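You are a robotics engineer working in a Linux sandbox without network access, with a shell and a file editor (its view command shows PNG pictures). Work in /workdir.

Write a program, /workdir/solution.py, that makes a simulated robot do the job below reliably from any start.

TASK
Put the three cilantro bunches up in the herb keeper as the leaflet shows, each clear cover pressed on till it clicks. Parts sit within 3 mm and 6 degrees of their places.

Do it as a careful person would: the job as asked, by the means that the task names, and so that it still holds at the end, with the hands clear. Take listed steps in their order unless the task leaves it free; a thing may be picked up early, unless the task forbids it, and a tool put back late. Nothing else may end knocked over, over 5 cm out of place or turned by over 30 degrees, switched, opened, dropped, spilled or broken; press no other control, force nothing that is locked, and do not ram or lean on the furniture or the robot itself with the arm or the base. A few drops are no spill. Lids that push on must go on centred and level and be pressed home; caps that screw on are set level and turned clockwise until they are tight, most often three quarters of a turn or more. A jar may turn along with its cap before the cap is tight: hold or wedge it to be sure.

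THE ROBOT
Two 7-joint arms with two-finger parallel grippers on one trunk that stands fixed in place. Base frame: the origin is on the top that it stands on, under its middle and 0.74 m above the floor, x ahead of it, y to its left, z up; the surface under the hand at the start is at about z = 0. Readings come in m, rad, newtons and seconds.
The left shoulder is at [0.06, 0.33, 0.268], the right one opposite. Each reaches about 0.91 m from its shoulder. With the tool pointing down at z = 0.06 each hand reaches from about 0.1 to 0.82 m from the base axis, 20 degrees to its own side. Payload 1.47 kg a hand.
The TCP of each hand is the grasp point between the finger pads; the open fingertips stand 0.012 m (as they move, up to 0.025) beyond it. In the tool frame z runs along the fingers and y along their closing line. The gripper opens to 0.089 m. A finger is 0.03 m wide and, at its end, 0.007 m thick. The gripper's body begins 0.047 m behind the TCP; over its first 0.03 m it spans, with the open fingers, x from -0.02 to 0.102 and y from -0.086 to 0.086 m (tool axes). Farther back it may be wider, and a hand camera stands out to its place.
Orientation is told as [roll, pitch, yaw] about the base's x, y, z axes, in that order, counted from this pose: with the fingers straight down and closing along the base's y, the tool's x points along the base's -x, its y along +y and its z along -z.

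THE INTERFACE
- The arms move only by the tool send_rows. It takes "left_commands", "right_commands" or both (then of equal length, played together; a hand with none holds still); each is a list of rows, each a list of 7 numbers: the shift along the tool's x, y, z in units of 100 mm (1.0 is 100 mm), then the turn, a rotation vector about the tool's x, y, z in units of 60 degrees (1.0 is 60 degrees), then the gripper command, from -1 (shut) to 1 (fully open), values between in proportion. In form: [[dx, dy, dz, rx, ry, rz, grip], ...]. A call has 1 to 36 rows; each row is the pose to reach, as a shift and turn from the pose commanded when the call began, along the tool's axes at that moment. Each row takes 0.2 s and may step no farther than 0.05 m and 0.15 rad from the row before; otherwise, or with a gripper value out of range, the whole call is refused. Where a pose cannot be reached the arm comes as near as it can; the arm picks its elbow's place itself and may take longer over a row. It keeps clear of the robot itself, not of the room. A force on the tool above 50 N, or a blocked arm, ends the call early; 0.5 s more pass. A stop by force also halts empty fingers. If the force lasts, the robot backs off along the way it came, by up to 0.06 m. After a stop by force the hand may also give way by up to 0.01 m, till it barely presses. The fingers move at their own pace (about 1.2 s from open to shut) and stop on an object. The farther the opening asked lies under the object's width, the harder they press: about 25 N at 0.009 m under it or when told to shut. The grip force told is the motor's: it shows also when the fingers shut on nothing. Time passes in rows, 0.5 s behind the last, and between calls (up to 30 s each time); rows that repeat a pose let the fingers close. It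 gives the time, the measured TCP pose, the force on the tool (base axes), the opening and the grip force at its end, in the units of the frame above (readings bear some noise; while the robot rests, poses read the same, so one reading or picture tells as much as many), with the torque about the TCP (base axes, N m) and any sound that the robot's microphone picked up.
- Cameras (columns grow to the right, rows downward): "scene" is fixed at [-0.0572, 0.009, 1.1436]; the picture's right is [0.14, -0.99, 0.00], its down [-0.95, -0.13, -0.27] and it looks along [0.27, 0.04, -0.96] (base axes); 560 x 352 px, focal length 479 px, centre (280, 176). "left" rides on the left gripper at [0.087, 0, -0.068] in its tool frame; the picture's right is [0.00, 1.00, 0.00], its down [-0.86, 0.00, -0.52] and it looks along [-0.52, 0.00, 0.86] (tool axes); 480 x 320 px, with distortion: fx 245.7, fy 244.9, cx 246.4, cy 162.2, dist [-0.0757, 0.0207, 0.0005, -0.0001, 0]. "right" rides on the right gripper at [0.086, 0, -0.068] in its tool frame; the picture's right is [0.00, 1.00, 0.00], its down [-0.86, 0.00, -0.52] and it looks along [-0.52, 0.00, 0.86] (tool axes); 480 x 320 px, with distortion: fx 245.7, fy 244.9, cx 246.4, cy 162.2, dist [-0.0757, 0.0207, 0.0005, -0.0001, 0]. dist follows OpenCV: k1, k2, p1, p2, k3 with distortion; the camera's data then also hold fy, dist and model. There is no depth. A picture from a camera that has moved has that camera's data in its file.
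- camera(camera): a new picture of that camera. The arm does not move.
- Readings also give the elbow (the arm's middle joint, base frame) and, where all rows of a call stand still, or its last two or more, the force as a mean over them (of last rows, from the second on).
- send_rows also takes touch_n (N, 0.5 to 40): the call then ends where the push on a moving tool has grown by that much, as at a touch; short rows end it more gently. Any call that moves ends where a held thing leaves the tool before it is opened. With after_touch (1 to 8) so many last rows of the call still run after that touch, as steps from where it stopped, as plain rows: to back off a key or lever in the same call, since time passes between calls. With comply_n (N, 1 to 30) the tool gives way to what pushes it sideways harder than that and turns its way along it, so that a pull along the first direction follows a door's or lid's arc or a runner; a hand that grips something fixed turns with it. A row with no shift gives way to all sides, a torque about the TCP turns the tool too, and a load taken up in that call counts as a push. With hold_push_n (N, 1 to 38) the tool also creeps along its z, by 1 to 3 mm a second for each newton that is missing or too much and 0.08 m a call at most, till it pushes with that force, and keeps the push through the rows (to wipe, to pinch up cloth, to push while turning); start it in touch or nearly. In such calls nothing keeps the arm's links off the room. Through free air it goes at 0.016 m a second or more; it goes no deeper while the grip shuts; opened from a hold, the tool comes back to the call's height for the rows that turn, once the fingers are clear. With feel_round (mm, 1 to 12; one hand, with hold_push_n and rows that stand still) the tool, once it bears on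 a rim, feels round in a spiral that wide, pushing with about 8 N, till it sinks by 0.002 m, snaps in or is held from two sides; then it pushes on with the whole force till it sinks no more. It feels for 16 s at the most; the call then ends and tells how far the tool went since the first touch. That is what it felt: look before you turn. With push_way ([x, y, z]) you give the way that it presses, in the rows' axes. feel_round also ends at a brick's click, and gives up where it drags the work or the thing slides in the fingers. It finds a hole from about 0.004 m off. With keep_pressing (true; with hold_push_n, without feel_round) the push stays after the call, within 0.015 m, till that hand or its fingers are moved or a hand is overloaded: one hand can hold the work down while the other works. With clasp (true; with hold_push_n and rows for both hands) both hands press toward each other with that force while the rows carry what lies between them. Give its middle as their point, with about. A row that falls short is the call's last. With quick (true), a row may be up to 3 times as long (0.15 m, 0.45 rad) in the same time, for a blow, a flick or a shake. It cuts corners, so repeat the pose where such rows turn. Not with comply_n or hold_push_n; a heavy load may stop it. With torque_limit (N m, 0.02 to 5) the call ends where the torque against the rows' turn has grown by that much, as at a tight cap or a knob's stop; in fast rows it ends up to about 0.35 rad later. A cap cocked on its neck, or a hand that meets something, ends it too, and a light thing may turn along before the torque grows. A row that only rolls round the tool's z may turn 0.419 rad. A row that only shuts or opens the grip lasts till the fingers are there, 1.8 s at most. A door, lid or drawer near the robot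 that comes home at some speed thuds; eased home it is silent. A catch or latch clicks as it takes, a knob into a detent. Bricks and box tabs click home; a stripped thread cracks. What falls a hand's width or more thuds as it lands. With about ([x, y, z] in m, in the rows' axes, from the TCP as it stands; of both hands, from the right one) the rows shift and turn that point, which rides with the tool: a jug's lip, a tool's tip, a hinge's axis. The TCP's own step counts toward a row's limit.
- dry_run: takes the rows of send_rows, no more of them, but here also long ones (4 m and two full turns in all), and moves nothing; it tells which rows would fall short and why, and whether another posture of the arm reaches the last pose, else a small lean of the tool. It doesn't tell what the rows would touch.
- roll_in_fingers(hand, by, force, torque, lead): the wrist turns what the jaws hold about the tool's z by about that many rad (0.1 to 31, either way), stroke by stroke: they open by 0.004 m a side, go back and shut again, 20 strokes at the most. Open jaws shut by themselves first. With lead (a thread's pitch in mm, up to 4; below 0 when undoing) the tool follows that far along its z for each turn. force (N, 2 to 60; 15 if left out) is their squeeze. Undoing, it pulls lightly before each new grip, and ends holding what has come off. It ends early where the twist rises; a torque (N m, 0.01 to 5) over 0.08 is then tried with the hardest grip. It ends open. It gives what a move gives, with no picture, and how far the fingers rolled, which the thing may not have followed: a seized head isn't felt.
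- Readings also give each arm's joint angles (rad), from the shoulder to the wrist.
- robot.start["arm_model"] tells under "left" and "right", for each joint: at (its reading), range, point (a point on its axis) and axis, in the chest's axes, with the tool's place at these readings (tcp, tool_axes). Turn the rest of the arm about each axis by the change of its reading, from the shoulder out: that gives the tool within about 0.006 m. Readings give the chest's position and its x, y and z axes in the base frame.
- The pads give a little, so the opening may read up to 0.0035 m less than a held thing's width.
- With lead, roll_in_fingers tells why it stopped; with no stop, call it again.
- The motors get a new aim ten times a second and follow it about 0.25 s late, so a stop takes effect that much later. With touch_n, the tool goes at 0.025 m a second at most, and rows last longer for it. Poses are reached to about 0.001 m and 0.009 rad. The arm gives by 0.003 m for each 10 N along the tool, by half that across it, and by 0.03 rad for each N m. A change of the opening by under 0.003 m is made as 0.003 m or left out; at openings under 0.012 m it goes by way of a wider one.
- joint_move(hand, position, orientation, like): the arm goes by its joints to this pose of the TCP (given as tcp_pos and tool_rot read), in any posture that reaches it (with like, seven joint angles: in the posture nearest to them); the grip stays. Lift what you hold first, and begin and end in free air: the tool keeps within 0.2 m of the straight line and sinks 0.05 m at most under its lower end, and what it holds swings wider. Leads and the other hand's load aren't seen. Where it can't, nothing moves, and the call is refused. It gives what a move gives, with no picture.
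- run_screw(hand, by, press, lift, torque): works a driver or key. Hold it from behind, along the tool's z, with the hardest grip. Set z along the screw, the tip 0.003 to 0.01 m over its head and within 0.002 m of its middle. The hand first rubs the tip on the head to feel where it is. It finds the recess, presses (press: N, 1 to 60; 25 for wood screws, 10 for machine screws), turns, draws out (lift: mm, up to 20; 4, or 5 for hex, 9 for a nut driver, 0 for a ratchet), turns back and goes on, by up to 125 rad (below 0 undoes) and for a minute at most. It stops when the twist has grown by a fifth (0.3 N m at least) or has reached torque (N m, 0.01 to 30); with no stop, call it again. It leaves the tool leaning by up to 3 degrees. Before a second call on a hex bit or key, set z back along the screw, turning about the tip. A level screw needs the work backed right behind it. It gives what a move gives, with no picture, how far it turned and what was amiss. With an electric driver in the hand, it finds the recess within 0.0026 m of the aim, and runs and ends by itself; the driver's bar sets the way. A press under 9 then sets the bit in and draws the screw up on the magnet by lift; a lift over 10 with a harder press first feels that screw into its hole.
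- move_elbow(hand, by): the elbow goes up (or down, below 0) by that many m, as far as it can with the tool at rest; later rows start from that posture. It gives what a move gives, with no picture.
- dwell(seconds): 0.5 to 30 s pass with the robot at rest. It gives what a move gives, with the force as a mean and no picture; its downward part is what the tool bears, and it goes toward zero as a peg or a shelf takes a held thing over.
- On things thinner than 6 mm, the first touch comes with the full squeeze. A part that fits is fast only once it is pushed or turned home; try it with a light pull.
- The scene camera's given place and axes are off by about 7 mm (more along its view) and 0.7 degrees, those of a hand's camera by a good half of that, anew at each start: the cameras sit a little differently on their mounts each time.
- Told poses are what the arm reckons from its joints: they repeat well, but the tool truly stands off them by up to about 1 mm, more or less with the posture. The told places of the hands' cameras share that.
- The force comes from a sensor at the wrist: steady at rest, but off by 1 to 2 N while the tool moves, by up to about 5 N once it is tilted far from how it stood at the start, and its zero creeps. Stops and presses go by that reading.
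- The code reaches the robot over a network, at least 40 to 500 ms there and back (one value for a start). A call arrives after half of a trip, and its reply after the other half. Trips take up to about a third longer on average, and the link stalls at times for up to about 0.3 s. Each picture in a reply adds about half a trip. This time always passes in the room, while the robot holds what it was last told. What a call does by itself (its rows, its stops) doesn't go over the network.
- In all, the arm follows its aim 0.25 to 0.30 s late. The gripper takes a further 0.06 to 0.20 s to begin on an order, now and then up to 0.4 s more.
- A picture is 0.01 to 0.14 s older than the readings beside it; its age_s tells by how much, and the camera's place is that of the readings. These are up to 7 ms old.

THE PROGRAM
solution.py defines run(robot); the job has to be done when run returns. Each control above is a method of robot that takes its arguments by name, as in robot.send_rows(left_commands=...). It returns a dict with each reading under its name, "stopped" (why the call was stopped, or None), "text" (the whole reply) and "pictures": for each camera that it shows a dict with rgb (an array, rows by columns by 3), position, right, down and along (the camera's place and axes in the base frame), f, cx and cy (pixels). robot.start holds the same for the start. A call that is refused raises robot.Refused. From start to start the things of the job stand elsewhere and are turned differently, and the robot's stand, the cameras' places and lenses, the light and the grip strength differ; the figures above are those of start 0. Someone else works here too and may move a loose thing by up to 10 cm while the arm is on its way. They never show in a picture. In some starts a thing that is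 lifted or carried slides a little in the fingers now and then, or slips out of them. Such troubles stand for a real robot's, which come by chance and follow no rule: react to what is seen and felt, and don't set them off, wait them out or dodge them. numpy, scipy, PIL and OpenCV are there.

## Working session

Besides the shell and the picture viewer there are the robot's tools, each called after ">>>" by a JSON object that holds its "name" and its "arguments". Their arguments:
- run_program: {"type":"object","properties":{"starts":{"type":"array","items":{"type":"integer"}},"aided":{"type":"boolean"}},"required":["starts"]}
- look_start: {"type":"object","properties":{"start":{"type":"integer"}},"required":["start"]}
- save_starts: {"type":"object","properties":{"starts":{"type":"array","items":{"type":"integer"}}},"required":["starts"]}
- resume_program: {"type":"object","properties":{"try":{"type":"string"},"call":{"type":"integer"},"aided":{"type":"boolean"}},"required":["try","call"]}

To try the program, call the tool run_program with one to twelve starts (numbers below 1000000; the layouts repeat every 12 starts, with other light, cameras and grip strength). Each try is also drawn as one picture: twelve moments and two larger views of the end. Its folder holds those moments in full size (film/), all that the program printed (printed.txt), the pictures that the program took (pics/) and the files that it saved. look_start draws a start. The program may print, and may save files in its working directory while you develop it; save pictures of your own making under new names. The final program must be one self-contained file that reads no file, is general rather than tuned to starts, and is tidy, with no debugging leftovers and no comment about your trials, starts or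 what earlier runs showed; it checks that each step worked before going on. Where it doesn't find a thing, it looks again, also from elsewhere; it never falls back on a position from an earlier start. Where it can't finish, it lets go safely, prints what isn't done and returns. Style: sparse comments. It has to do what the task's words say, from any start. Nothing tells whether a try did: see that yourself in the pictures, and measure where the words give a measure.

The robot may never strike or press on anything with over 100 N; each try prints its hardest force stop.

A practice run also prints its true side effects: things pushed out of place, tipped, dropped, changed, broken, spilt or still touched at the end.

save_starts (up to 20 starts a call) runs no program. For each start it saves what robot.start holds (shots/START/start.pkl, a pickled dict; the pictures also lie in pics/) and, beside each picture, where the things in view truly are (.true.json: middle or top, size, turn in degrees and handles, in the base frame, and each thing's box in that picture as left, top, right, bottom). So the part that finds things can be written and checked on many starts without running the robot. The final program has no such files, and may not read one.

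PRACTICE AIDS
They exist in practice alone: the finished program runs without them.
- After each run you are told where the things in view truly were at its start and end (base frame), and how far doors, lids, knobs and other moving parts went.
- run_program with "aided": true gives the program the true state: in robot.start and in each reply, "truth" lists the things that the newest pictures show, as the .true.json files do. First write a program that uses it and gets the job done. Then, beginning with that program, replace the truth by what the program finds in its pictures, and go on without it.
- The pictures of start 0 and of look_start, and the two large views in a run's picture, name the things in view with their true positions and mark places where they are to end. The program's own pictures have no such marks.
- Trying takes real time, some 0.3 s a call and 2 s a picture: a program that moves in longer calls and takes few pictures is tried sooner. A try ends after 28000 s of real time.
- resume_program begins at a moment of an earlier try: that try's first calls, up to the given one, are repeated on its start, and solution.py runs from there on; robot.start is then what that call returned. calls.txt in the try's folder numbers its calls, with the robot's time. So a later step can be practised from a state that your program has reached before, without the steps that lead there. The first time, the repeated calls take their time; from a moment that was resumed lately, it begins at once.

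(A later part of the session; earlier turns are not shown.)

View /workdir/runs/032_start222/film.png

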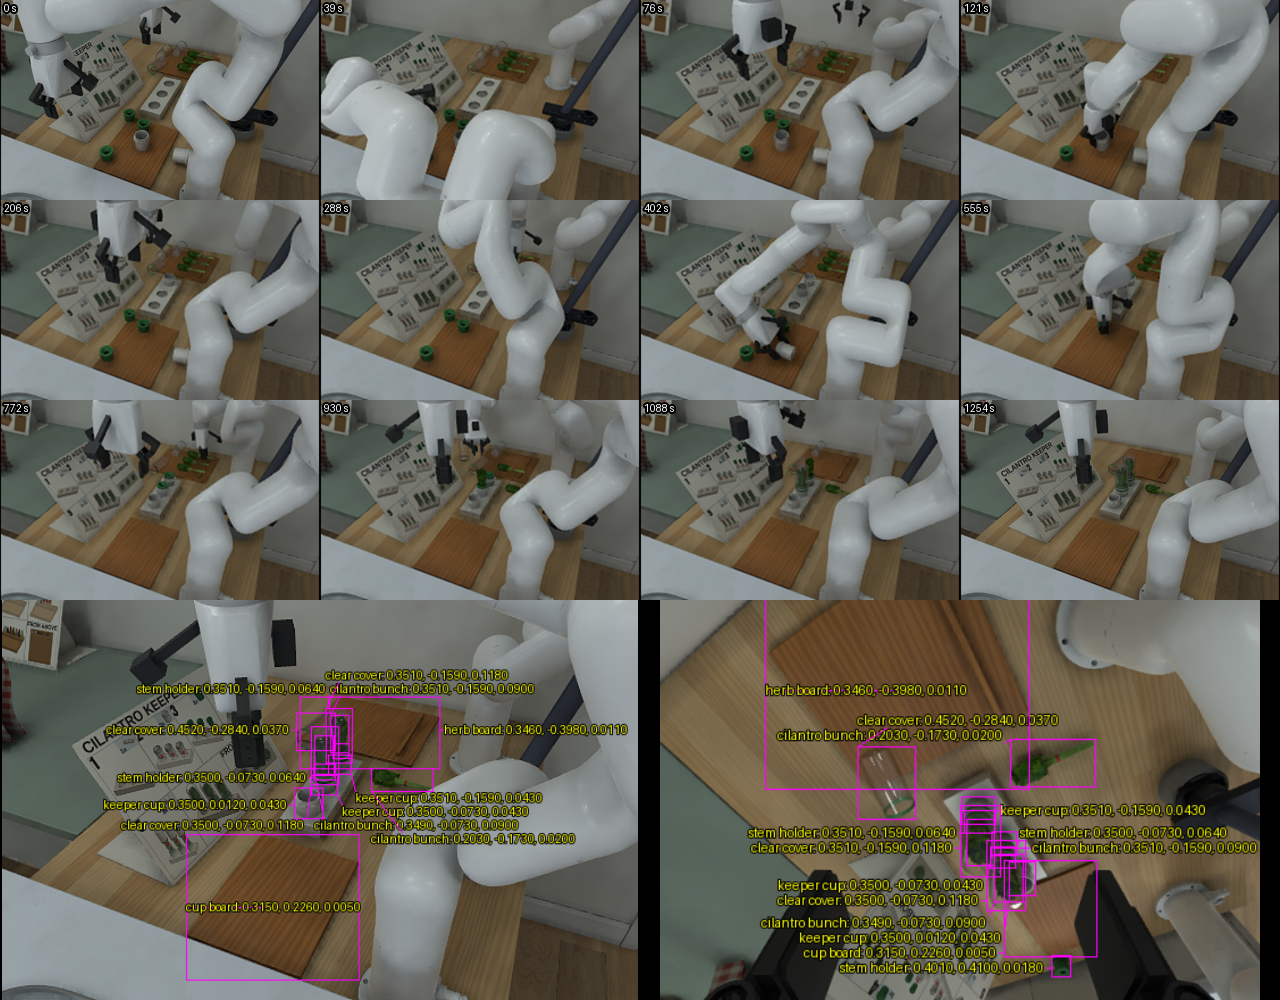

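```bash
cd /workdir; ls; wc -l src/*.py
```

```text
__pycache__
cposes.pkl
dev.py
dev_tail.py
dev_world.py
e1.py
e2.py
e3.py
e4.py
e5.py
e6.py
e7.py
e8.py
ed.py
exp1.py
fin_truth.py
held.py
js.pkl
k0.py
kin0.py
kin1.py
lg.sh
lib0.py
log.txt
mk.sh
mont.py
o1.txt
o2.txt
ov.py
p1.py
p2.py
p3.py
parts0.pkl
parts1.pkl
parts2.pkl
parts5.pkl
parts7.pkl
parts8.pkl
pics
poses.pkl
prof.py
rect.py
runs
shots
sim.py
solution.py
src
src_v1
src_v3
src_v4
src_v5
src_v6
src_v7
st.sh
standing.pkl
start0
t.py
t1.py
t10.py
t11.py
t2.py
t3.py
t4.py
t5.py
t6.py
t7.py
t8.py
t9.py
trace.py
v
x1.py
x2.py
    82 src/a_head.py
   280 src/b_kin.py
   117 src/c_arm.py
   266 src/d_view.py
   162 src/e_keeper.py
   326 src/f_shapes.py
   227 src/g_plan.py
   130 src/h_scene.py
   519 src/i_job.py
  2109 total
```

```bash
cd /workdir; cat src/a_head.py src/b_kin.py
```

```text
"""Puts three cilantro bunches up in the herb keeper: cups, stem holders, bunches, covers."""
import heapq
from functools import lru_cache

import cv2
import numpy as np
from scipy import ndimage
from scipy.spatial.transform import Rotation

X, Y, Z = np.eye(3)
DOWN = np.diag([-1.0, 1.0, -1.0])
MIRROR = np.diag([1.0, -1.0, 1.0])
SIDES = ("left", "right")


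class Trouble(Exception):
    """A step did not work out; near is where to look for what it was about."""

    def __init__(self, message, near=None):
        super().__init__(message)
        self.near = near


def norm(v):
    return np.sqrt(np.einsum("...i,...i", v, v))


def unit(v):
    return v / np.maximum(norm(v), 1e-12)[..., None]


def turn(rotvec):
    return Rotation.from_rotvec(rotvec).as_matrix()


def rotvec(R):
    return Rotation.from_matrix(R).as_rotvec()


def roll_pitch_yaw(R):
    yaw = np.arctan2(R[1, 0], R[0, 0])
    rest = rot_z(-yaw) @ R
    return [float(np.arctan2(-rest[1, 2], rest[1, 1])), float(np.arctan2(-rest[2, 0], rest[0, 0])), float(yaw)]


def axis_turn(angle, i, j):
    angle = np.asarray(angle, float)
    R = np.zeros(angle.shape + (3, 3))
    R[..., 3 - i - j, 3 - i - j] = 1
    R[..., i, i] = R[..., j, j] = np.cos(angle)
    R[..., j, i] = np.sin(angle)
    R[..., i, j] = -R[..., j, i]
    return R


def rot_z(angle):
    return axis_turn(angle, 0, 1)


def rot_y(angle):
    return axis_turn(angle, 2, 0)


def heading(angle):
    return np.stack([np.cos(angle), np.sin(angle), 0 * angle], -1)


def angle_between(a, b):
    return np.arccos(np.clip((a * b).sum(-1), -1, 1))


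def swing(a, b):
    """The shortest turn that takes direction a to b."""
    return turn(unit(np.cross(a, b)) * angle_between(a, b))


def frame_about(axis, x=None):
    """Axes (as columns) whose z is the given one and whose x is near the given one."""
    x = unit(np.cross(Z if abs(axis[2]) < 0.7 else X, axis) if x is None else x - (x @ axis) * axis)
    return np.stack([x, np.cross(axis, x), axis], -1)


# ---------------------------------------------------------------- arm model

SHOULDER = np.array([0.06, -0.33, 0.268])
LINK_STEPS = np.array([[0, 0, 0], [0, 0, 0], [0, 0, .293], [.0525, 0, 0], [-.0775, 0, .3425],
                       [0, 0, 0], [-.076, 0, .097]])
TOOL_LENGTH = 0.1498
TOOL_TURN = np.diag([-1.0, -1.0, 1.0])
JOINT_LOW = np.array([-3.054, -2.024, -3.054, -0.052, -3.054, -1.658, -3.054])
JOINT_HIGH = np.array([3.054, 2.059, 3.054, 3.159, 3.054, 3.106, 3.054])
FULL_OPENING = 0.0888
LOWEST_ELBOW = 0.34  # the controller lifts an elbow that is asked to be lower
ELBOW_ROOM = 0.03  # and lets it drift a little
LINK_CAPSULES = [  # frame, ends, radius; of the right arm, the left one is its mirror image
    (0, (0, 0, -.22), (0, 0, -.10), .052), (0, (0, -.015, -.03), (0, .07, 0), .053),
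    (1, (0, .07, .05), (0, .07, .125), .05), (1, (0, 0, .12), (0, 0, .19), .05),
    (2, (.025, .01, -.05), (.0525, .015, 0), .049), (2, (.0525, -.025, 0), (.0525, -.065, 0), .05),
    (3, (-.04, -.068, .04), (-.0775, -.068, .075), .047), (3, (-.0775, -.005, .075), (-.0775, 0, .19), .045),
    (4, (0, -.03, -.125), (0, -.06, -.04), .037),
    (5, (0, -.055, 0), (0, .015, 0), .043), (5, (-.076, 0, -.022), (-.076, 0, .09), .043)]


def capsule_balls(a, b, radius, step):
    count = int(np.ceil(norm(np.subtract(b, a)) / step)) + 1
    return np.c_[np.linspace(a, b, count), np.full(count, radius)]


LINK_BALLS = np.vstack([capsule_balls(a, b, r, 0.042) for _, a, b, r in LINK_CAPSULES])
LINK_FRAME = np.concatenate([[f] * len(capsule_balls(a, b, r, 0.042)) for f, a, b, r in LINK_CAPSULES])


def finger_tip(opening):
    """How far the fingertips stand beyond the TCP."""
    return np.sqrt(0.055 ** 2 - (0.0355 - (FULL_OPENING - opening) / 2) ** 2) - 0.030


@lru_cache(maxsize=256)
def hand_balls(opening, fine=False):
    """Balls (x, y, z, radius) in the tool frame that cover fingers, body and camera."""
    tip = finger_tip(opening)
    if fine:
        finger = [(x, r, -back, r) for back, r in ((.004, .004), (.012, .004), (.02, .0045), (.03, .006))
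                  for x in np.linspace(r - .015, .015 - r, 4)]
        finger += [(x, out, -back, r) for out, back, r in ((.01, .041, .01), (.018, .051, .01), (.028, .063, .012))
                   for x in (-.006, .006)]
    else:
        finger = [(x, .004, -back, .009) for back in (.007, .025) for x in (-.008, .008)]
        finger += [(0, .012, -.043, .016), (0, .026, -.061, .017)]
    finger = np.array(finger) + [0, opening / 2, tip, 0]
    half = np.vstack([finger, [(0, 0.4 * opening + .032, -.06, .017), (0, .036, -.08, .018), (0, .02, -.068, .021)]])
    body = [(0, 0, -.068, .021), (-.006, 0, -.128, .046), (.052, 0, -.1, .014), (.084, 0, -.085, .02),
            (.086, 0, -.069, .015)]
    body += [(.032 * x - .006, .032 * y, -.095, .014) for x, y, _ in heading(np.radians(np.arange(0, 360, 36)))]
    return np.vstack([half, half * [1, -1, 1, 1], body])


def link_frames(side, q):
    """Origins and axes of the seven links and of the tool, for any number of postures."""
    q = np.asarray(q, float)
    origin, R = SHOULDER + np.zeros(q.shape[:-1] + (3,)), np.eye(3)
    origins, axes = [], []
    for j in range(7):
        origin = origin + R @ LINK_STEPS[j]
        R = R @ (rot_y if j % 2 else rot_z)(q[..., j])
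        origins.append(origin)
        axes.append(R)
    origins = np.stack(origins + [origin + R[..., 2] * TOOL_LENGTH], -2)
    axes = np.stack(axes + [R @ TOOL_TURN], -3)
    if side == "left":
        return origins @ MIRROR, MIRROR @ axes @ MIRROR
    return origins, axes


def tool_pose(side, q):
    origins, axes = link_frames(side, q)
    return origins[..., 7, :], axes[..., 7, :, :]


def link_points(side, origins, axes):
    local = LINK_BALLS[:, :3] @ (MIRROR if side == "left" else np.eye(3))
    return origins[..., LINK_FRAME, :] + (axes[..., LINK_FRAME, :, :] * local[:, None, :]).sum(-1)


def tool_points(p, R, balls):
    return p[..., None, :] + balls[:, :3] @ np.swapaxes(R, -1, -2)


def within_limits(q, margin):
    return ((q > JOINT_LOW + margin) & (q < JOINT_HIGH - margin)).all(-1)


def all_postures(side, p, R, steps=48):
    """Closed-form solutions for a tool pose, over a sweep of the last joint."""
    if side == "left":
        p, R = p @ MIRROR, MIRROR @ R @ MIRROR
    q7 = np.linspace(-2.85, 2.85, steps)
    R6 = R @ TOOL_TURN @ rot_z(-q7)
    wrist = p - TOOL_LENGTH * R[:, 2] - R6 @ LINK_STEPS[6] - SHOULDER
    reach, way = norm(wrist), unit(wrist)
    upper, fore = LINK_STEPS[2] + LINK_STEPS[3], LINK_STEPS[4]
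    found = []
    with np.errstate(invalid="ignore", divide="ignore"):
        bend = (reach ** 2 - upper @ upper - fore @ fore) / (2 * norm(upper) * norm(fore))
        q4 = angle_between(unit(upper), unit(fore)) + np.arccos(bend)
        along = (upper[0] * np.sin(q4) + upper[2] * np.cos(q4) + fore[2]) / reach
        lean = (R6[..., 1] * way).sum(-1)
        u = R6[..., 1] - lean[:, None] * way
        a = -along * lean / norm(u)
        b = np.sqrt(1 - along ** 2 - a ** 2)
        for swivel in (1, -1):
            z4 = along[:, None] * way + a[:, None] * unit(u) + swivel * b[:, None] * np.cross(way, unit(u))
            y4 = unit(np.cross(way, z4))
            R4 = np.stack([np.cross(y4, z4), y4, z4], -1)
            S, W = R4 @ rot_y(-q4), np.swapaxes(R4, 1, 2) @ R6
            q5 = np.arctan2(-W[:, 0, 1], W[:, 1, 1])
            q6 = (np.arctan2(-W[:, 2, 0], W[:, 2, 2]) + 2.4) % (2 * np.pi) - 2.4
            for s in (1, -1):
                found.append(np.stack([np.arctan2(s * S[:, 1, 2], s * S[:, 0, 2]), s * np.arccos(S[:, 2, 2]),
                                       np.arctan2(s * S[:, 2, 1], -s * S[:, 2, 0]), q4, q5, q6, q7], -1))
    found = np.vstack(found)
    return found[within_limits(found, 0.18)]


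def jacobian(side, origins, axes):
    spin = np.stack([axes[..., j, :, 1] if j % 2 else axes[..., j, :, 2] * (-1 if side == "left" else 1)
                     for j in range(7)], -2)
    shift = np.cross(spin, origins[..., 7:, :] - origins[..., :7, :])
    return np.swapaxes(np.concatenate([shift, 0.3 * spin], -1), -1, -2)


def follow(side, q, p, R):
    """The postures that the arm slides into from q when rows take the tool to a nearby pose; nan if none."""
    q = np.array(q, float)
    for _ in range(14):
        origins, axes = link_frames(side, q)
        miss = np.concatenate([p - origins[..., 7, :], 0.3 * rotvec(R @ np.swapaxes(axes[..., 7, :, :], -1, -2))], -1)
        size = norm(miss)[..., None]
        if size.max() < 2e-4:
            break
        J = jacobian(side, origins, axes)
        step = miss * np.minimum(1, 0.025 / np.maximum(size, 1e-9))
        Jt = np.swapaxes(J, -1, -2)
        q += (Jt @ np.linalg.solve(J @ Jt + 1e-4 * np.eye(6), step[..., None]))[..., 0]
    return np.where(size < 1e-3, q, np.nan)


def awkwardness(q):
    """How far postures are from the usual ones: elbow up, shoulder and wrist not turned over."""
    return (np.maximum(np.abs(q[..., [0, 2, 4]]) - 1.5, 0) ** 2).sum(-1)


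def self_gap(links, hand, radii):
    """Least gap between parts of one arm that can meet."""
    def gap(a, ra, b, rb):
        square = (a * a).sum(-1)[..., :, None] + (b * b).sum(-1)[..., None, :] - 2 * a @ np.swapaxes(b, -1, -2)
        return (np.sqrt(np.maximum(square, 0)) - ra[:, None] - rb).min((-1, -2))

    def group(low, high):
        pick = (LINK_FRAME >= low) & (LINK_FRAME <= high)
        return links[..., pick, :], LINK_BALLS[pick, 3]

    return np.minimum(gap(*group(0, 1), *group(4, 5)), gap(*group(0, 3), hand, radii))


# ---------------------------------------------------------------- obstacles

def corner_distance(a, b):
    """Signed distance from a body, given those from two of its faces that meet at a right angle."""
    return np.sqrt(np.maximum(a, 0) ** 2 + np.maximum(b, 0) ** 2) + np.minimum(np.maximum(a, b), 0)


class Box:
    def __init__(self, centre, R, half):
        self.centre, self.R, self.half = np.array(centre, float), R, np.array(half, float)

    def distance(self, points):
        out = np.abs((points - self.centre) @ self.R) - self.half
        deepest = np.maximum(np.maximum(out[..., 0], out[..., 1]), out[..., 2])
        return norm(np.maximum(out, 0)) + np.minimum(deepest, 0)


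class Rod:
    """A cylinder with flat ends."""

    def __init__(self, a, b, radius):
        a, b = np.array(a, float), np.array(b, float)
        self.centre, self.axis, self.half, self.radius = (a + b) / 2, unit(b - a), norm(b - a) / 2, radius

    def distance(self, points):
        d = points - self.centre
        along = d @ self.axis
        side = np.sqrt(np.maximum(np.einsum("...i,...i", d, d) - along ** 2, 0)) - self.radius
        return corner_distance(side, np.abs(along) - self.half)


class Balls:
    def __init__(self, centres, radii):
        self.centres, self.radii = centres, radii

    def distance(self, points):
        square = (points * points).sum(-1)[..., None] + (self.centres ** 2).sum(-1) - 2 * points @ self.centres.T
        return (np.sqrt(np.maximum(square, 0)) - self.radii).min(-1)


def clearance(obstacles, points, radii):
    gap = np.full(points.shape[:-2], 1.0)
    for obstacle in obstacles:
        gap = np.minimum(gap, (obstacle.distance(points) - radii).min(-1))
    return gap


class Space:
    """What one arm, with its hand as given by balls, has to keep clear of; fences are for the hand alone."""

    def __init__(self, side, obstacles, balls, fences=()):
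        self.side, self.obstacles, self.balls, self.fences = side, obstacles, balls, list(fences)

    def all_gaps(self, q):
        """Clearances of the links (also from the arm itself) and of the hand, one for each obstacle."""
        origins, axes = link_frames(self.side, q)
        links = link_points(self.side, origins, axes)
        hand = tool_points(origins[..., 7, :], axes[..., 7, :, :], self.balls)
        radii = LINK_BALLS[:, 3] + np.where((LINK_FRAME == 2) | (LINK_FRAME == 3), ELBOW_ROOM, 0)
        arm = [clearance([obstacle], links[..., 4:, :], radii[4:]) for obstacle in self.obstacles]
        arm += [self_gap(links, hand, self.balls[:, 3]) - 0.028, origins[..., 3, 2] - LOWEST_ELBOW,
                origins[..., 7, 0] - 0.03, 0.7 - origins[..., 7, 2]]  # the tool stays in front, and not overhead
        hand = [clearance([obstacle], hand, self.balls[:, 3]) for obstacle in self.obstacles + self.fences]
        return np.array(arm), np.array(hand)

    def arm_gap(self, q):
        return self.all_gaps(q)[0].min(0)

    def gap(self, q):
        return np.concatenate(self.all_gaps(q)).min(0)

    def passable(self, a, b, margin=0.022):
        """Whether the straight way in joint space is free; near its ends it may be as tight as they are."""
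        length = np.abs(b - a).max()
        share = np.linspace(0, 1, int(length / 0.03) + 3)
        gap = np.concatenate(self.all_gaps(a + share[:, None] * (b - a)))
        ends = np.minimum(gap[:, :1] + 0.04 * length * share, gap[:, -1:] + 0.04 * length * (1 - share)) - 0.002
        return bool((gap >= np.minimum(margin, ends)).all())

    def route(self, start, goal, spreads):
        """Postures to pass on a free way from start to goal, or None. Detours are drawn with these spreads."""
        if self.passable(start, goal):
            return [goal]
        rng = np.random.default_rng(0)
        trees = [[(start, None)], [(goal, None)]]
        for spread in spreads:
            trial = start + rng.uniform(-0.1, 1.1, (200, 1)) * (goal - start) + rng.normal(0, spread, (200, 7))
            trial = trial[within_limits(trial, 0.2)]
            trial = trial[self.gap(trial) > 0.035]
            for q in trial[np.argsort(norm(trial - start) + norm(trial - goal))][:45]:
                joined = []
                for tree in trees:
                    near = np.argsort([norm(node[0] - q) for node in tree])[:2]
                    parent = next((tree[i] for i in near if self.passable(tree[i][0], q)), None)
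                    if parent is not None:
                        tree.append((q, parent))
                        joined.append(tree[-1])
                if len(joined) == 2:
                    return self.shorten(self.branch(joined[0])[::-1] + self.branch(joined[1])[1:])
        return None

    @staticmethod
    def branch(node):
        postures = []
        while node is not None:
            postures.append(node[0])
            node = node[1]
        return postures

    def shorten(self, way):
        kept, i = [], 0
        while i < len(way) - 1:
            i = next((j for j in range(len(way) - 1, i + 1, -1) if self.passable(way[i], way[j])), i + 1)
            kept.append(way[i])
        return kept
```

```bash
cd /workdir; cat src/c_arm.py src/d_view.py
```

```text
# ---------------------------------------------------------------- moving an arm

class Arm:
    def __init__(self, robot, side):
        self.robot, self.side, self.outward = robot, side, 1 if side == "left" else -1
        self.grip, self.snags = None, []
        self.read(robot.start)
        self.aim = (self.p, self.R)
        self.asked = self.opening
        self.lens = Lens(robot.start["pictures"][side], self.p, self.R)

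    def read(self, reply):
        self.reply = reply
        self.p = np.array(reply[self.side + "_tcp_pos"])
        self.R = Rotation.from_euler("xyz", reply[self.side + "_tool_rot"]).as_matrix() @ DOWN
        self.q = np.array(reply[self.side + "_joint angles"])
        self.opening = reply[self.side + "_opening"]
        self.force = np.array(reply[self.side + "_contact_force"])
        self.squeeze = reply[self.side + "_grasp_force"]
        if self.grip and self.opening < self.asked + 0.001:
            lost, self.grip, self.aim = self.grip.part(self.p, self.R), None, (self.p, self.R)
            raise Trouble(f"the {lost.kind.name} slipped out of the fingers", lost.centre)
        return reply

    def balls(self, fine=False):
        return np.vstack([hand_balls(self.opening, fine)] + ([self.grip.load()] if self.grip else []))

    def picture(self):
        return self.robot.camera(camera=self.side)["pictures"][self.side]

    def links(self, q=None):
        return np.c_[link_points(self.side, *link_frames(self.side, self.q if q is None else q)), LINK_BALLS[:, 3]]

    def body(self, q=None):
        """The arm with what it holds as an obstacle, as it stands or in the given posture."""
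        links, hand = self.links(q), self.balls()
        centres = tool_points(*tool_pose(self.side, self.q if q is None else q), hand)
        return Balls(np.vstack([links[:, :3], centres]), np.r_[links[:, 3], hand[:, 3]] + 0.01)

    def send(self, rows, **options):
        grip = float(np.clip(2 * self.asked / FULL_OPENING - 1, -1, 1))
        rows = [[*map(float, row), grip] for row in rows]
        try:
            return self.read(self.robot.send_rows(**{self.side + "_commands": rows}, **options))
        except self.robot.Refused as refusal:
            raise Trouble(f"a move was refused: {refusal}") from refusal

    def move(self, p, R=None, step=0.03, **options):
        """A straight move of the tool; returns why it stopped, if it did."""
        p0, R0 = self.aim
        R = R0 if R is None else R
        shift, spin = (p - p0) @ R0, rotvec(R0.T @ R)
        count = int(np.clip(np.ceil(max(norm(shift) / step, norm(spin) / 0.1)), 1, 36))
        row = np.r_[shift * 10, spin * 3 / np.pi]
        stopped = self.send([row * k / count for k in range(1, count + 1)], **options)["stopped"]
        self.aim = (self.p, self.R) if stopped or set(options) - {"touch_n"} else (p, R)
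        return stopped

    def creep(self, p, R=None):
        """Goes slowly to p, or till something is felt; returns how far above p the tool ends."""
        for stop in np.linspace(self.aim[0], p, int(norm(p - self.aim[0]) / 0.05) + 2)[1:]:
            if self.move(stop, R, step=0.0015, touch_n=3.5):
                break
        return self.p[2] - p[2]

    def push_down(self, force, rows=10, **options):
        """Presses straight down; returns whether that made a click."""
        reply = self.send(np.zeros((rows, 6)), hold_push_n=force, push_way=(-Z @ self.R).tolist(), **options)
        self.aim = (self.p, self.R)
        log("push", force, options, self.p, self.force, reply["text"])
        return "snap" in reply["text"] or "click" in reply["text"]

    def set_opening(self, opening):
        self.asked = float(np.clip(opening, 0, FULL_OPENING))
        self.send([np.zeros(6)])

    def shut_on(self, grip):
        """Closes the fingers on a part; if it isn't between them, opens them again and returns False."""
        opening, kind = self.asked, grip.held.kind
        self.set_opening(grip.width + 0.006)
        self.set_opening(grip.width - kind.pinch)
        log("shut", self.opening, self.squeeze, self.force)
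        if not self.asked + 0.0012 < self.opening < grip.width + 0.004:
            self.set_opening(opening)
            return False
        self.grip = grip
        return True

    def let_go(self, put):
        """Opens the fingers and draws them back."""
        self.grip = None
        self.set_opening(put.opening)
        self.move(self.p + put.end - put.p, step=0.015)

    def joint_step(self, q):
        p, R = tool_pose(self.side, q)
        self.read(self.robot.joint_move(hand=self.side, position=p.tolist(), orientation=roll_pitch_yaw(R @ DOWN.T),
                                        like=q.tolist()))
        self.aim = (self.p, self.R) if self.reply["stopped"] else (p, R)
        if self.reply["stopped"]:
            raise Trouble("the arm was stopped on its way: " + self.reply["stopped"], self.p)

    def joint_line(self, q, depth=0):
        """Goes straight in joint space, in pieces that are short enough for joint_move; False if it ends elsewhere."""
        way = tool_pose(self.side, np.linspace(self.q, q, 15))[0]
        bow = norm(np.cross(way - way[0], unit(way[-1] - way[0]))).max()
        stray = max(bow, norm(way - (way[0] + way[-1]) / 2).max() - norm(way[-1] - way[0]) / 2)
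        short = np.abs(q - self.q).max() < 1.6 and stray < 0.12 and way[:, 2].min() > way[[0, -1], 2].min() - 0.03
        if short or depth >= 4:
            try:
                self.joint_step(q)
                return np.abs(self.q - q).max() < 0.3
            except self.robot.Refused:
                log("refused", depth, self.q, q)
        return depth < 4 and self.joint_line((self.q + q) / 2, depth + 1) and self.joint_line(q, depth + 1)


# ---------------------------------------------------------------- pictures

def ramp(value, low, high):
    return np.clip((value - low) / (high - low), 0, 1).astype(np.float32)


def sample(image, uv):
    """Values of an image at any array of pixel places; 0 outside."""
    flat = uv.reshape(-1, 2).astype(np.float32)
    padded = np.zeros((len(flat) // 512 + 1, 512, 2), np.float32)
    padded.reshape(-1, 2)[:len(flat)] = flat
    values = cv2.remap(image, padded, None, cv2.INTER_LINEAR)
    return values.reshape((-1,) + image.shape[2:])[:len(flat)].reshape(uv.shape[:-1] + image.shape[2:])


def camera_pose(picture):
    axes = np.stack([picture["right"], picture["down"], picture["along"]], -1)
    return np.array(picture["position"], float), Rotation.from_matrix(axes).as_matrix()


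class Lens:
    """A camera's told place on the tool at p, R, with its errors (place, turn, focal length) and its white."""

    def __init__(self, picture, p=np.zeros(3), R=np.eye(3)):
        eye, axes = camera_pose(picture)
        self.at, self.axes = (eye - p) @ R, R.T @ axes
        self.fix, self.white = np.zeros(7), np.ones(3)

    def tool_pose(self, eye, target, down):
        """The tool pose that has the camera at eye and the target a little above the picture's middle."""
        along = unit(target - eye)
        right = unit(np.cross(down, along))
        R = np.stack([right, np.cross(along, right), along], -1) @ turn(-0.12 * X) @ self.axes.T
        return eye - R @ self.at, R


def colour_map(make):
    """A map of a view that is worked out when it is needed, and kept for the latest views only."""
    return property(lru_cache(maxsize=6)(make))


def disc(size):
    return cv2.getStructuringElement(cv2.MORPH_ELLIPSE, (size, size))


class View:
    """A picture with its camera, and maps of the colours that tell the things apart."""

    def __init__(self, picture, lens):
        self.told_eye, self.told_axes = camera_pose(picture)
        self.R = self.told_axes @ lens.axes.T
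        self.p = self.told_eye - self.R @ lens.at
        self.told_focal = np.array([picture["f"], picture.get("fy") or picture["f"]])
        self.centre = np.array([picture["cx"], picture["cy"]]) - 0.5
        self.dist = picture["dist"] if picture.get("dist") is not None else np.zeros(5)
        self.raw, self.white = picture["rgb"], np.float32(lens.white)
        self.open = np.zeros(self.raw.shape[:2], np.float32)
        self.open[2:-2, 2:-2] = 1
        self.set_lens(lens.fix)

    def set_lens(self, fix):
        self.eye = self.told_eye + self.told_axes @ fix[:3]
        self.axes = self.told_axes @ turn(fix[3:6])
        self.focal = self.told_focal * (1 + fix[6])

    @colour_map
    def rgb(self):
        rgb = np.float32(self.raw) / self.white
        return cv2.GaussianBlur(rgb * np.float32(90 / np.median(rgb[..., 1])), (0, 0), 0.6)

    @colour_map
    def logs(self):
        return cv2.split(np.log(cv2.GaussianBlur(np.float32(self.raw) / self.white, (0, 0), 0.7) + 3))

    @colour_map
    def greenness(self):
        return self.logs[1] - self.logs[0]

    @colour_map
    def blueness(self):
        return self.logs[2] - self.logs[0]

    @colour_map
    def warmth(self):
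        return self.logs[1] - self.logs[2]

    @colour_map
    def shade(self):
        return -2 * (self.logs[0] + self.logs[1])

    @colour_map
    def green(self):
        return ramp(self.greenness, -0.1, 0.2) * ramp(self.warmth, 0.05, 0.2)

    @colour_map
    def emerald(self):
        return self.green * ramp(self.blueness, -0.45, -0.15)

    @colour_map
    def leafy(self):
        return self.green * ramp(self.warmth, 0.45, 0.75)

    @colour_map
    def pale(self):
        return ramp(self.blueness, -0.42, -0.18) * (1 - ramp(self.greenness, 0.08, 0.2))

    @colour_map
    def ruddy(self):
        return ramp(-self.greenness, 0.2, 0.5)

    @colour_map
    def ring(self):
        leafy = cv2.dilate(self.green * ramp(self.warmth, 0.75, 0.95), np.ones((5, 5)))
        narrow = cv2.morphologyEx(self.greenness, cv2.MORPH_TOPHAT, disc(19))
        return ramp(narrow, 0.07, 0.4) * ramp(self.warmth, 0, 0.1) * (1 - leafy)

    @colour_map
    def band(self):
        return ramp(-self.greenness, 0.3, 0.7) * cv2.morphologyEx(self.green, cv2.MORPH_CLOSE, disc(19))

    @colour_map
    def dark_line(self):
        return ramp(cv2.morphologyEx(self.shade, cv2.MORPH_TOPHAT, disc(9)), 0.16, 0.64)

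    def project(self, points):
        local = (points - self.eye.astype(points.dtype)) @ self.axes.astype(points.dtype)
        depth = np.maximum(local[..., 2], 1e-3)
        x, y = np.clip(local[..., 0] / depth, -2, 2), np.clip(local[..., 1] / depth, -2, 2)
        k1, k2, p1, p2, k3 = self.dist
        r2 = x * x + y * y
        gain = 1 + r2 * (k1 + r2 * (k2 + r2 * k3))
        bent = np.stack([x * gain + 2 * p1 * x * y + p2 * (r2 + 2 * x * x),
                         y * gain + p1 * (r2 + 2 * y * y) + 2 * p2 * x * y], -1)
        return bent * self.focal + self.centre

    def sees(self, points):
        return sample(self.open, self.project(points)) > 0.99

    def paint(self, image, corners, value, grow=0):
        """Fills the part of an image that a convex body covers."""
        corners = corners[(corners - self.eye) @ self.axes[:, 2] > 0.005]
        if len(corners) > 2:
            hull = cv2.convexHull(np.round(self.project(corners)).astype(np.int32))
            cv2.fillConvexPoly(image, hull, value)
            if grow:
                cv2.polylines(image, [hull], True, value, 2 * grow)

    def hide_fingers(self, opening):
        for pieces in (((0, 0, .008), (.04, 0, .015)), ((.036, 0, .03), (.06, -.004, .05))):
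            corners = np.array([(x, opening / 2 + y, finger_tip(opening) - back)
                                for back, *ys in pieces for y in ys for x in (-.015, .015)])
            for mirror in (np.eye(3), MIRROR):
                self.paint(self.open, self.p + corners @ mirror @ self.R.T, 0, 1)
        return self

    def hide_balls(self, balls, distance):
        """Hides what those balls cover that are nearer than the distance."""
        for centre, radius in zip(balls[:, :3], balls[:, 3]):
            ray = centre - self.eye
            if 1.2 * radius < norm(ray) < distance and unit(ray) @ self.axes[:, 2] > 0.35:
                self.paint(self.open, centre + circle(radius, 0, 10)[0] @ frame_about(unit(ray)).T, 0)

    def normals(self, points, tangents):
        uv = self.project(points)
        run = self.project(points + 1e-4 * tangents) - uv
        return uv, unit(np.stack([run[..., 1], -run[..., 0]], -1))

    def find_edges(self, image, uv, normal, reach, signed):
        """Offset along the normal, and strength, of the best edge near each place."""
        offsets = np.arange(-reach - 1.5, reach + 1.6, 0.5)
        across = uv[:, None] + offsets[:, None] * normal[:, None]
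        aside = np.stack([-normal[:, 1], normal[:, 0]], -1)[:, None]
        strip = sum(sample(image, across + k * aside) for k in (-1, 0, 1)) / 3
        slope = (strip[:, :-3] - strip[:, 3:]) / 1.5
        slope = np.maximum(slope, 0) if signed else norm(slope) if slope.ndim == 3 else np.abs(slope)
        offsets = offsets[:-3] + 0.75
        peak = (slope[:, 1:-1] >= slope[:, :-2]) & (slope[:, 1:-1] >= slope[:, 2:])
        best = (slope[:, 1:-1] * peak * np.exp(-0.5 * (offsets[1:-1] / reach) ** 2)).argmax(1) + 1
        rows = np.arange(len(uv))
        before, top, after = (slope[rows, best + k] for k in (-1, 0, 1))
        nudge = np.clip((after - before) / np.maximum(2 * (2 * top - before - after), 1e-6), -1, 1)
        usable = peak[rows, best - 1] & (sample(self.open, across[:, [0, len(offsets) // 2, -1]]).min(1) > 0.99)
        return offsets[best] + 0.5 * nudge, top * usable


def fit_edges(model, x, spread, stages, prior=None):
    """Moves the parameters x till the model's edges lie on those of the pictures.

    model.edges(x, channel) lists (view, local points, local tangents); model.place(x, view, local) puts them in the
    base frame. A stage is (channel, reach in pixels). Returns x and the share of the edges that were met."""
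    x, prior, met = np.array(x, float), np.array(x if prior is None else prior, float), 0.0
    for channel, reach in stages:
        found, count = [], 0
        for view, points, tangents in model.edges(x, channel):
            world = model.place(x, view, points)
            uv, normal = view.normals(world, (model.place(x, view, points + 1e-3 * tangents) - world) * 1e3)
            shown = sample(view.open, uv) > 0.99
            count += shown.sum()
            if shown.any():
                offset, strength = view.find_edges(getattr(view, channel), uv[shown], normal[shown], reach,
                                                   signed=channel != "rgb")
                weight = np.minimum(strength / EDGE_STRENGTH[channel], 1) ** 2
                found.append((view, points[shown], normal[shown], uv[shown] + offset[:, None] * normal[shown], weight))
        if count < 12:
            return x, 0.0
        weight = np.concatenate([f[4] for f in found])

        def misses(x):
            return np.concatenate([((v.project(model.place(x, v, p)) - at) * n).sum(-1) for v, p, n, at, _ in found])

        miss = misses(x)
        J = np.stack([(misses(x + 0.01 * step) - miss) * 100 for step in np.diag(spread)], -1)
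        move, scale = np.zeros(len(x)), max(0.3 * reach, 0.45)
        for _ in range(5):
            w = weight / (1 + ((miss + J @ move) / scale) ** 2) / (2 * scale) ** 2
            move = np.linalg.solve(J.T * w @ J + np.eye(len(x)), -J.T @ (w * miss) - (x - prior) / spread)
        x = x + move * spread
        met = float((weight * np.exp(-0.5 * ((miss + J @ move) / 0.7) ** 2)).sum() / count)
    return x, met


EDGE_STRENGTH = {"rgb": 5.0, "green": 0.15, "emerald": 0.15, "pale": 0.12, "ring": 0.1, "greenness": 0.045,
                 "shade": 0.14}


def circle(radius, height, count):
    around = heading(np.linspace(0, 2 * np.pi, count, endpoint=False))
    return around * radius + height * Z, np.cross(Z, around)


def line(a, b, count):
    return np.linspace(a, b, count + 2)[1:-1], np.tile(unit(np.subtract(b, a)), (count, 1))


def joined(curves):
    return tuple(map(np.concatenate, zip(*curves)))


def grid(*ticks):
    return np.stack(np.meshgrid(*ticks, indexing="ij"), -1).reshape(-1, len(ticks))


def plan_view(view, image, xs, ys, height):
    """An image as seen from straight above on a level plane, and where the view shows that plane."""
    uv = view.project(grid(xs, ys, [height]).astype(np.float32).reshape(len(xs), len(ys), 3))
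    return sample(image, uv), sample(view.open, uv)


def probe(views, low, high, step, patterns):
    """How well each pattern fits the pictures at each place of a level grid.

    A pattern lists (colour map, points, weight). Returns the places and the scores, a row for each pattern."""
    pad = int(max(np.abs(points[:, :2]).max() for pattern in patterns for _, points, _ in pattern) / step) + 1
    xs, ys = (np.arange(low[k] - pad * step, high[k] + (pad + 0.5) * step, step) for k in (0, 1))
    layers, scores = {}, np.zeros((len(patterns), len(xs) - 2 * pad, len(ys) - 2 * pad), np.float32)
    maps = {channel: [getattr(view, channel) for view in views] for channel in {row[0] for row in sum(patterns, [])}}
    for score, pattern in zip(scores, patterns):
        for channel, points, weight in pattern:
            for i, j, k in np.round(points / step).astype(int):
                if (channel, k) not in layers:
                    plans = np.array([plan_view(*pair, xs, ys, k * step) for pair in zip(views, maps[channel])])
                    layers[channel, k] = plans.prod(1).sum(0) / (plans[:, 1].sum(0) + 0.4)
                score += layers[channel, k][pad + i:, pad + j:][:score.shape[0], :score.shape[1]] * weight / len(points)
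    return grid(xs[pad:-pad], ys[pad:-pad], [0.0]), scores.reshape(len(patterns), -1)
```

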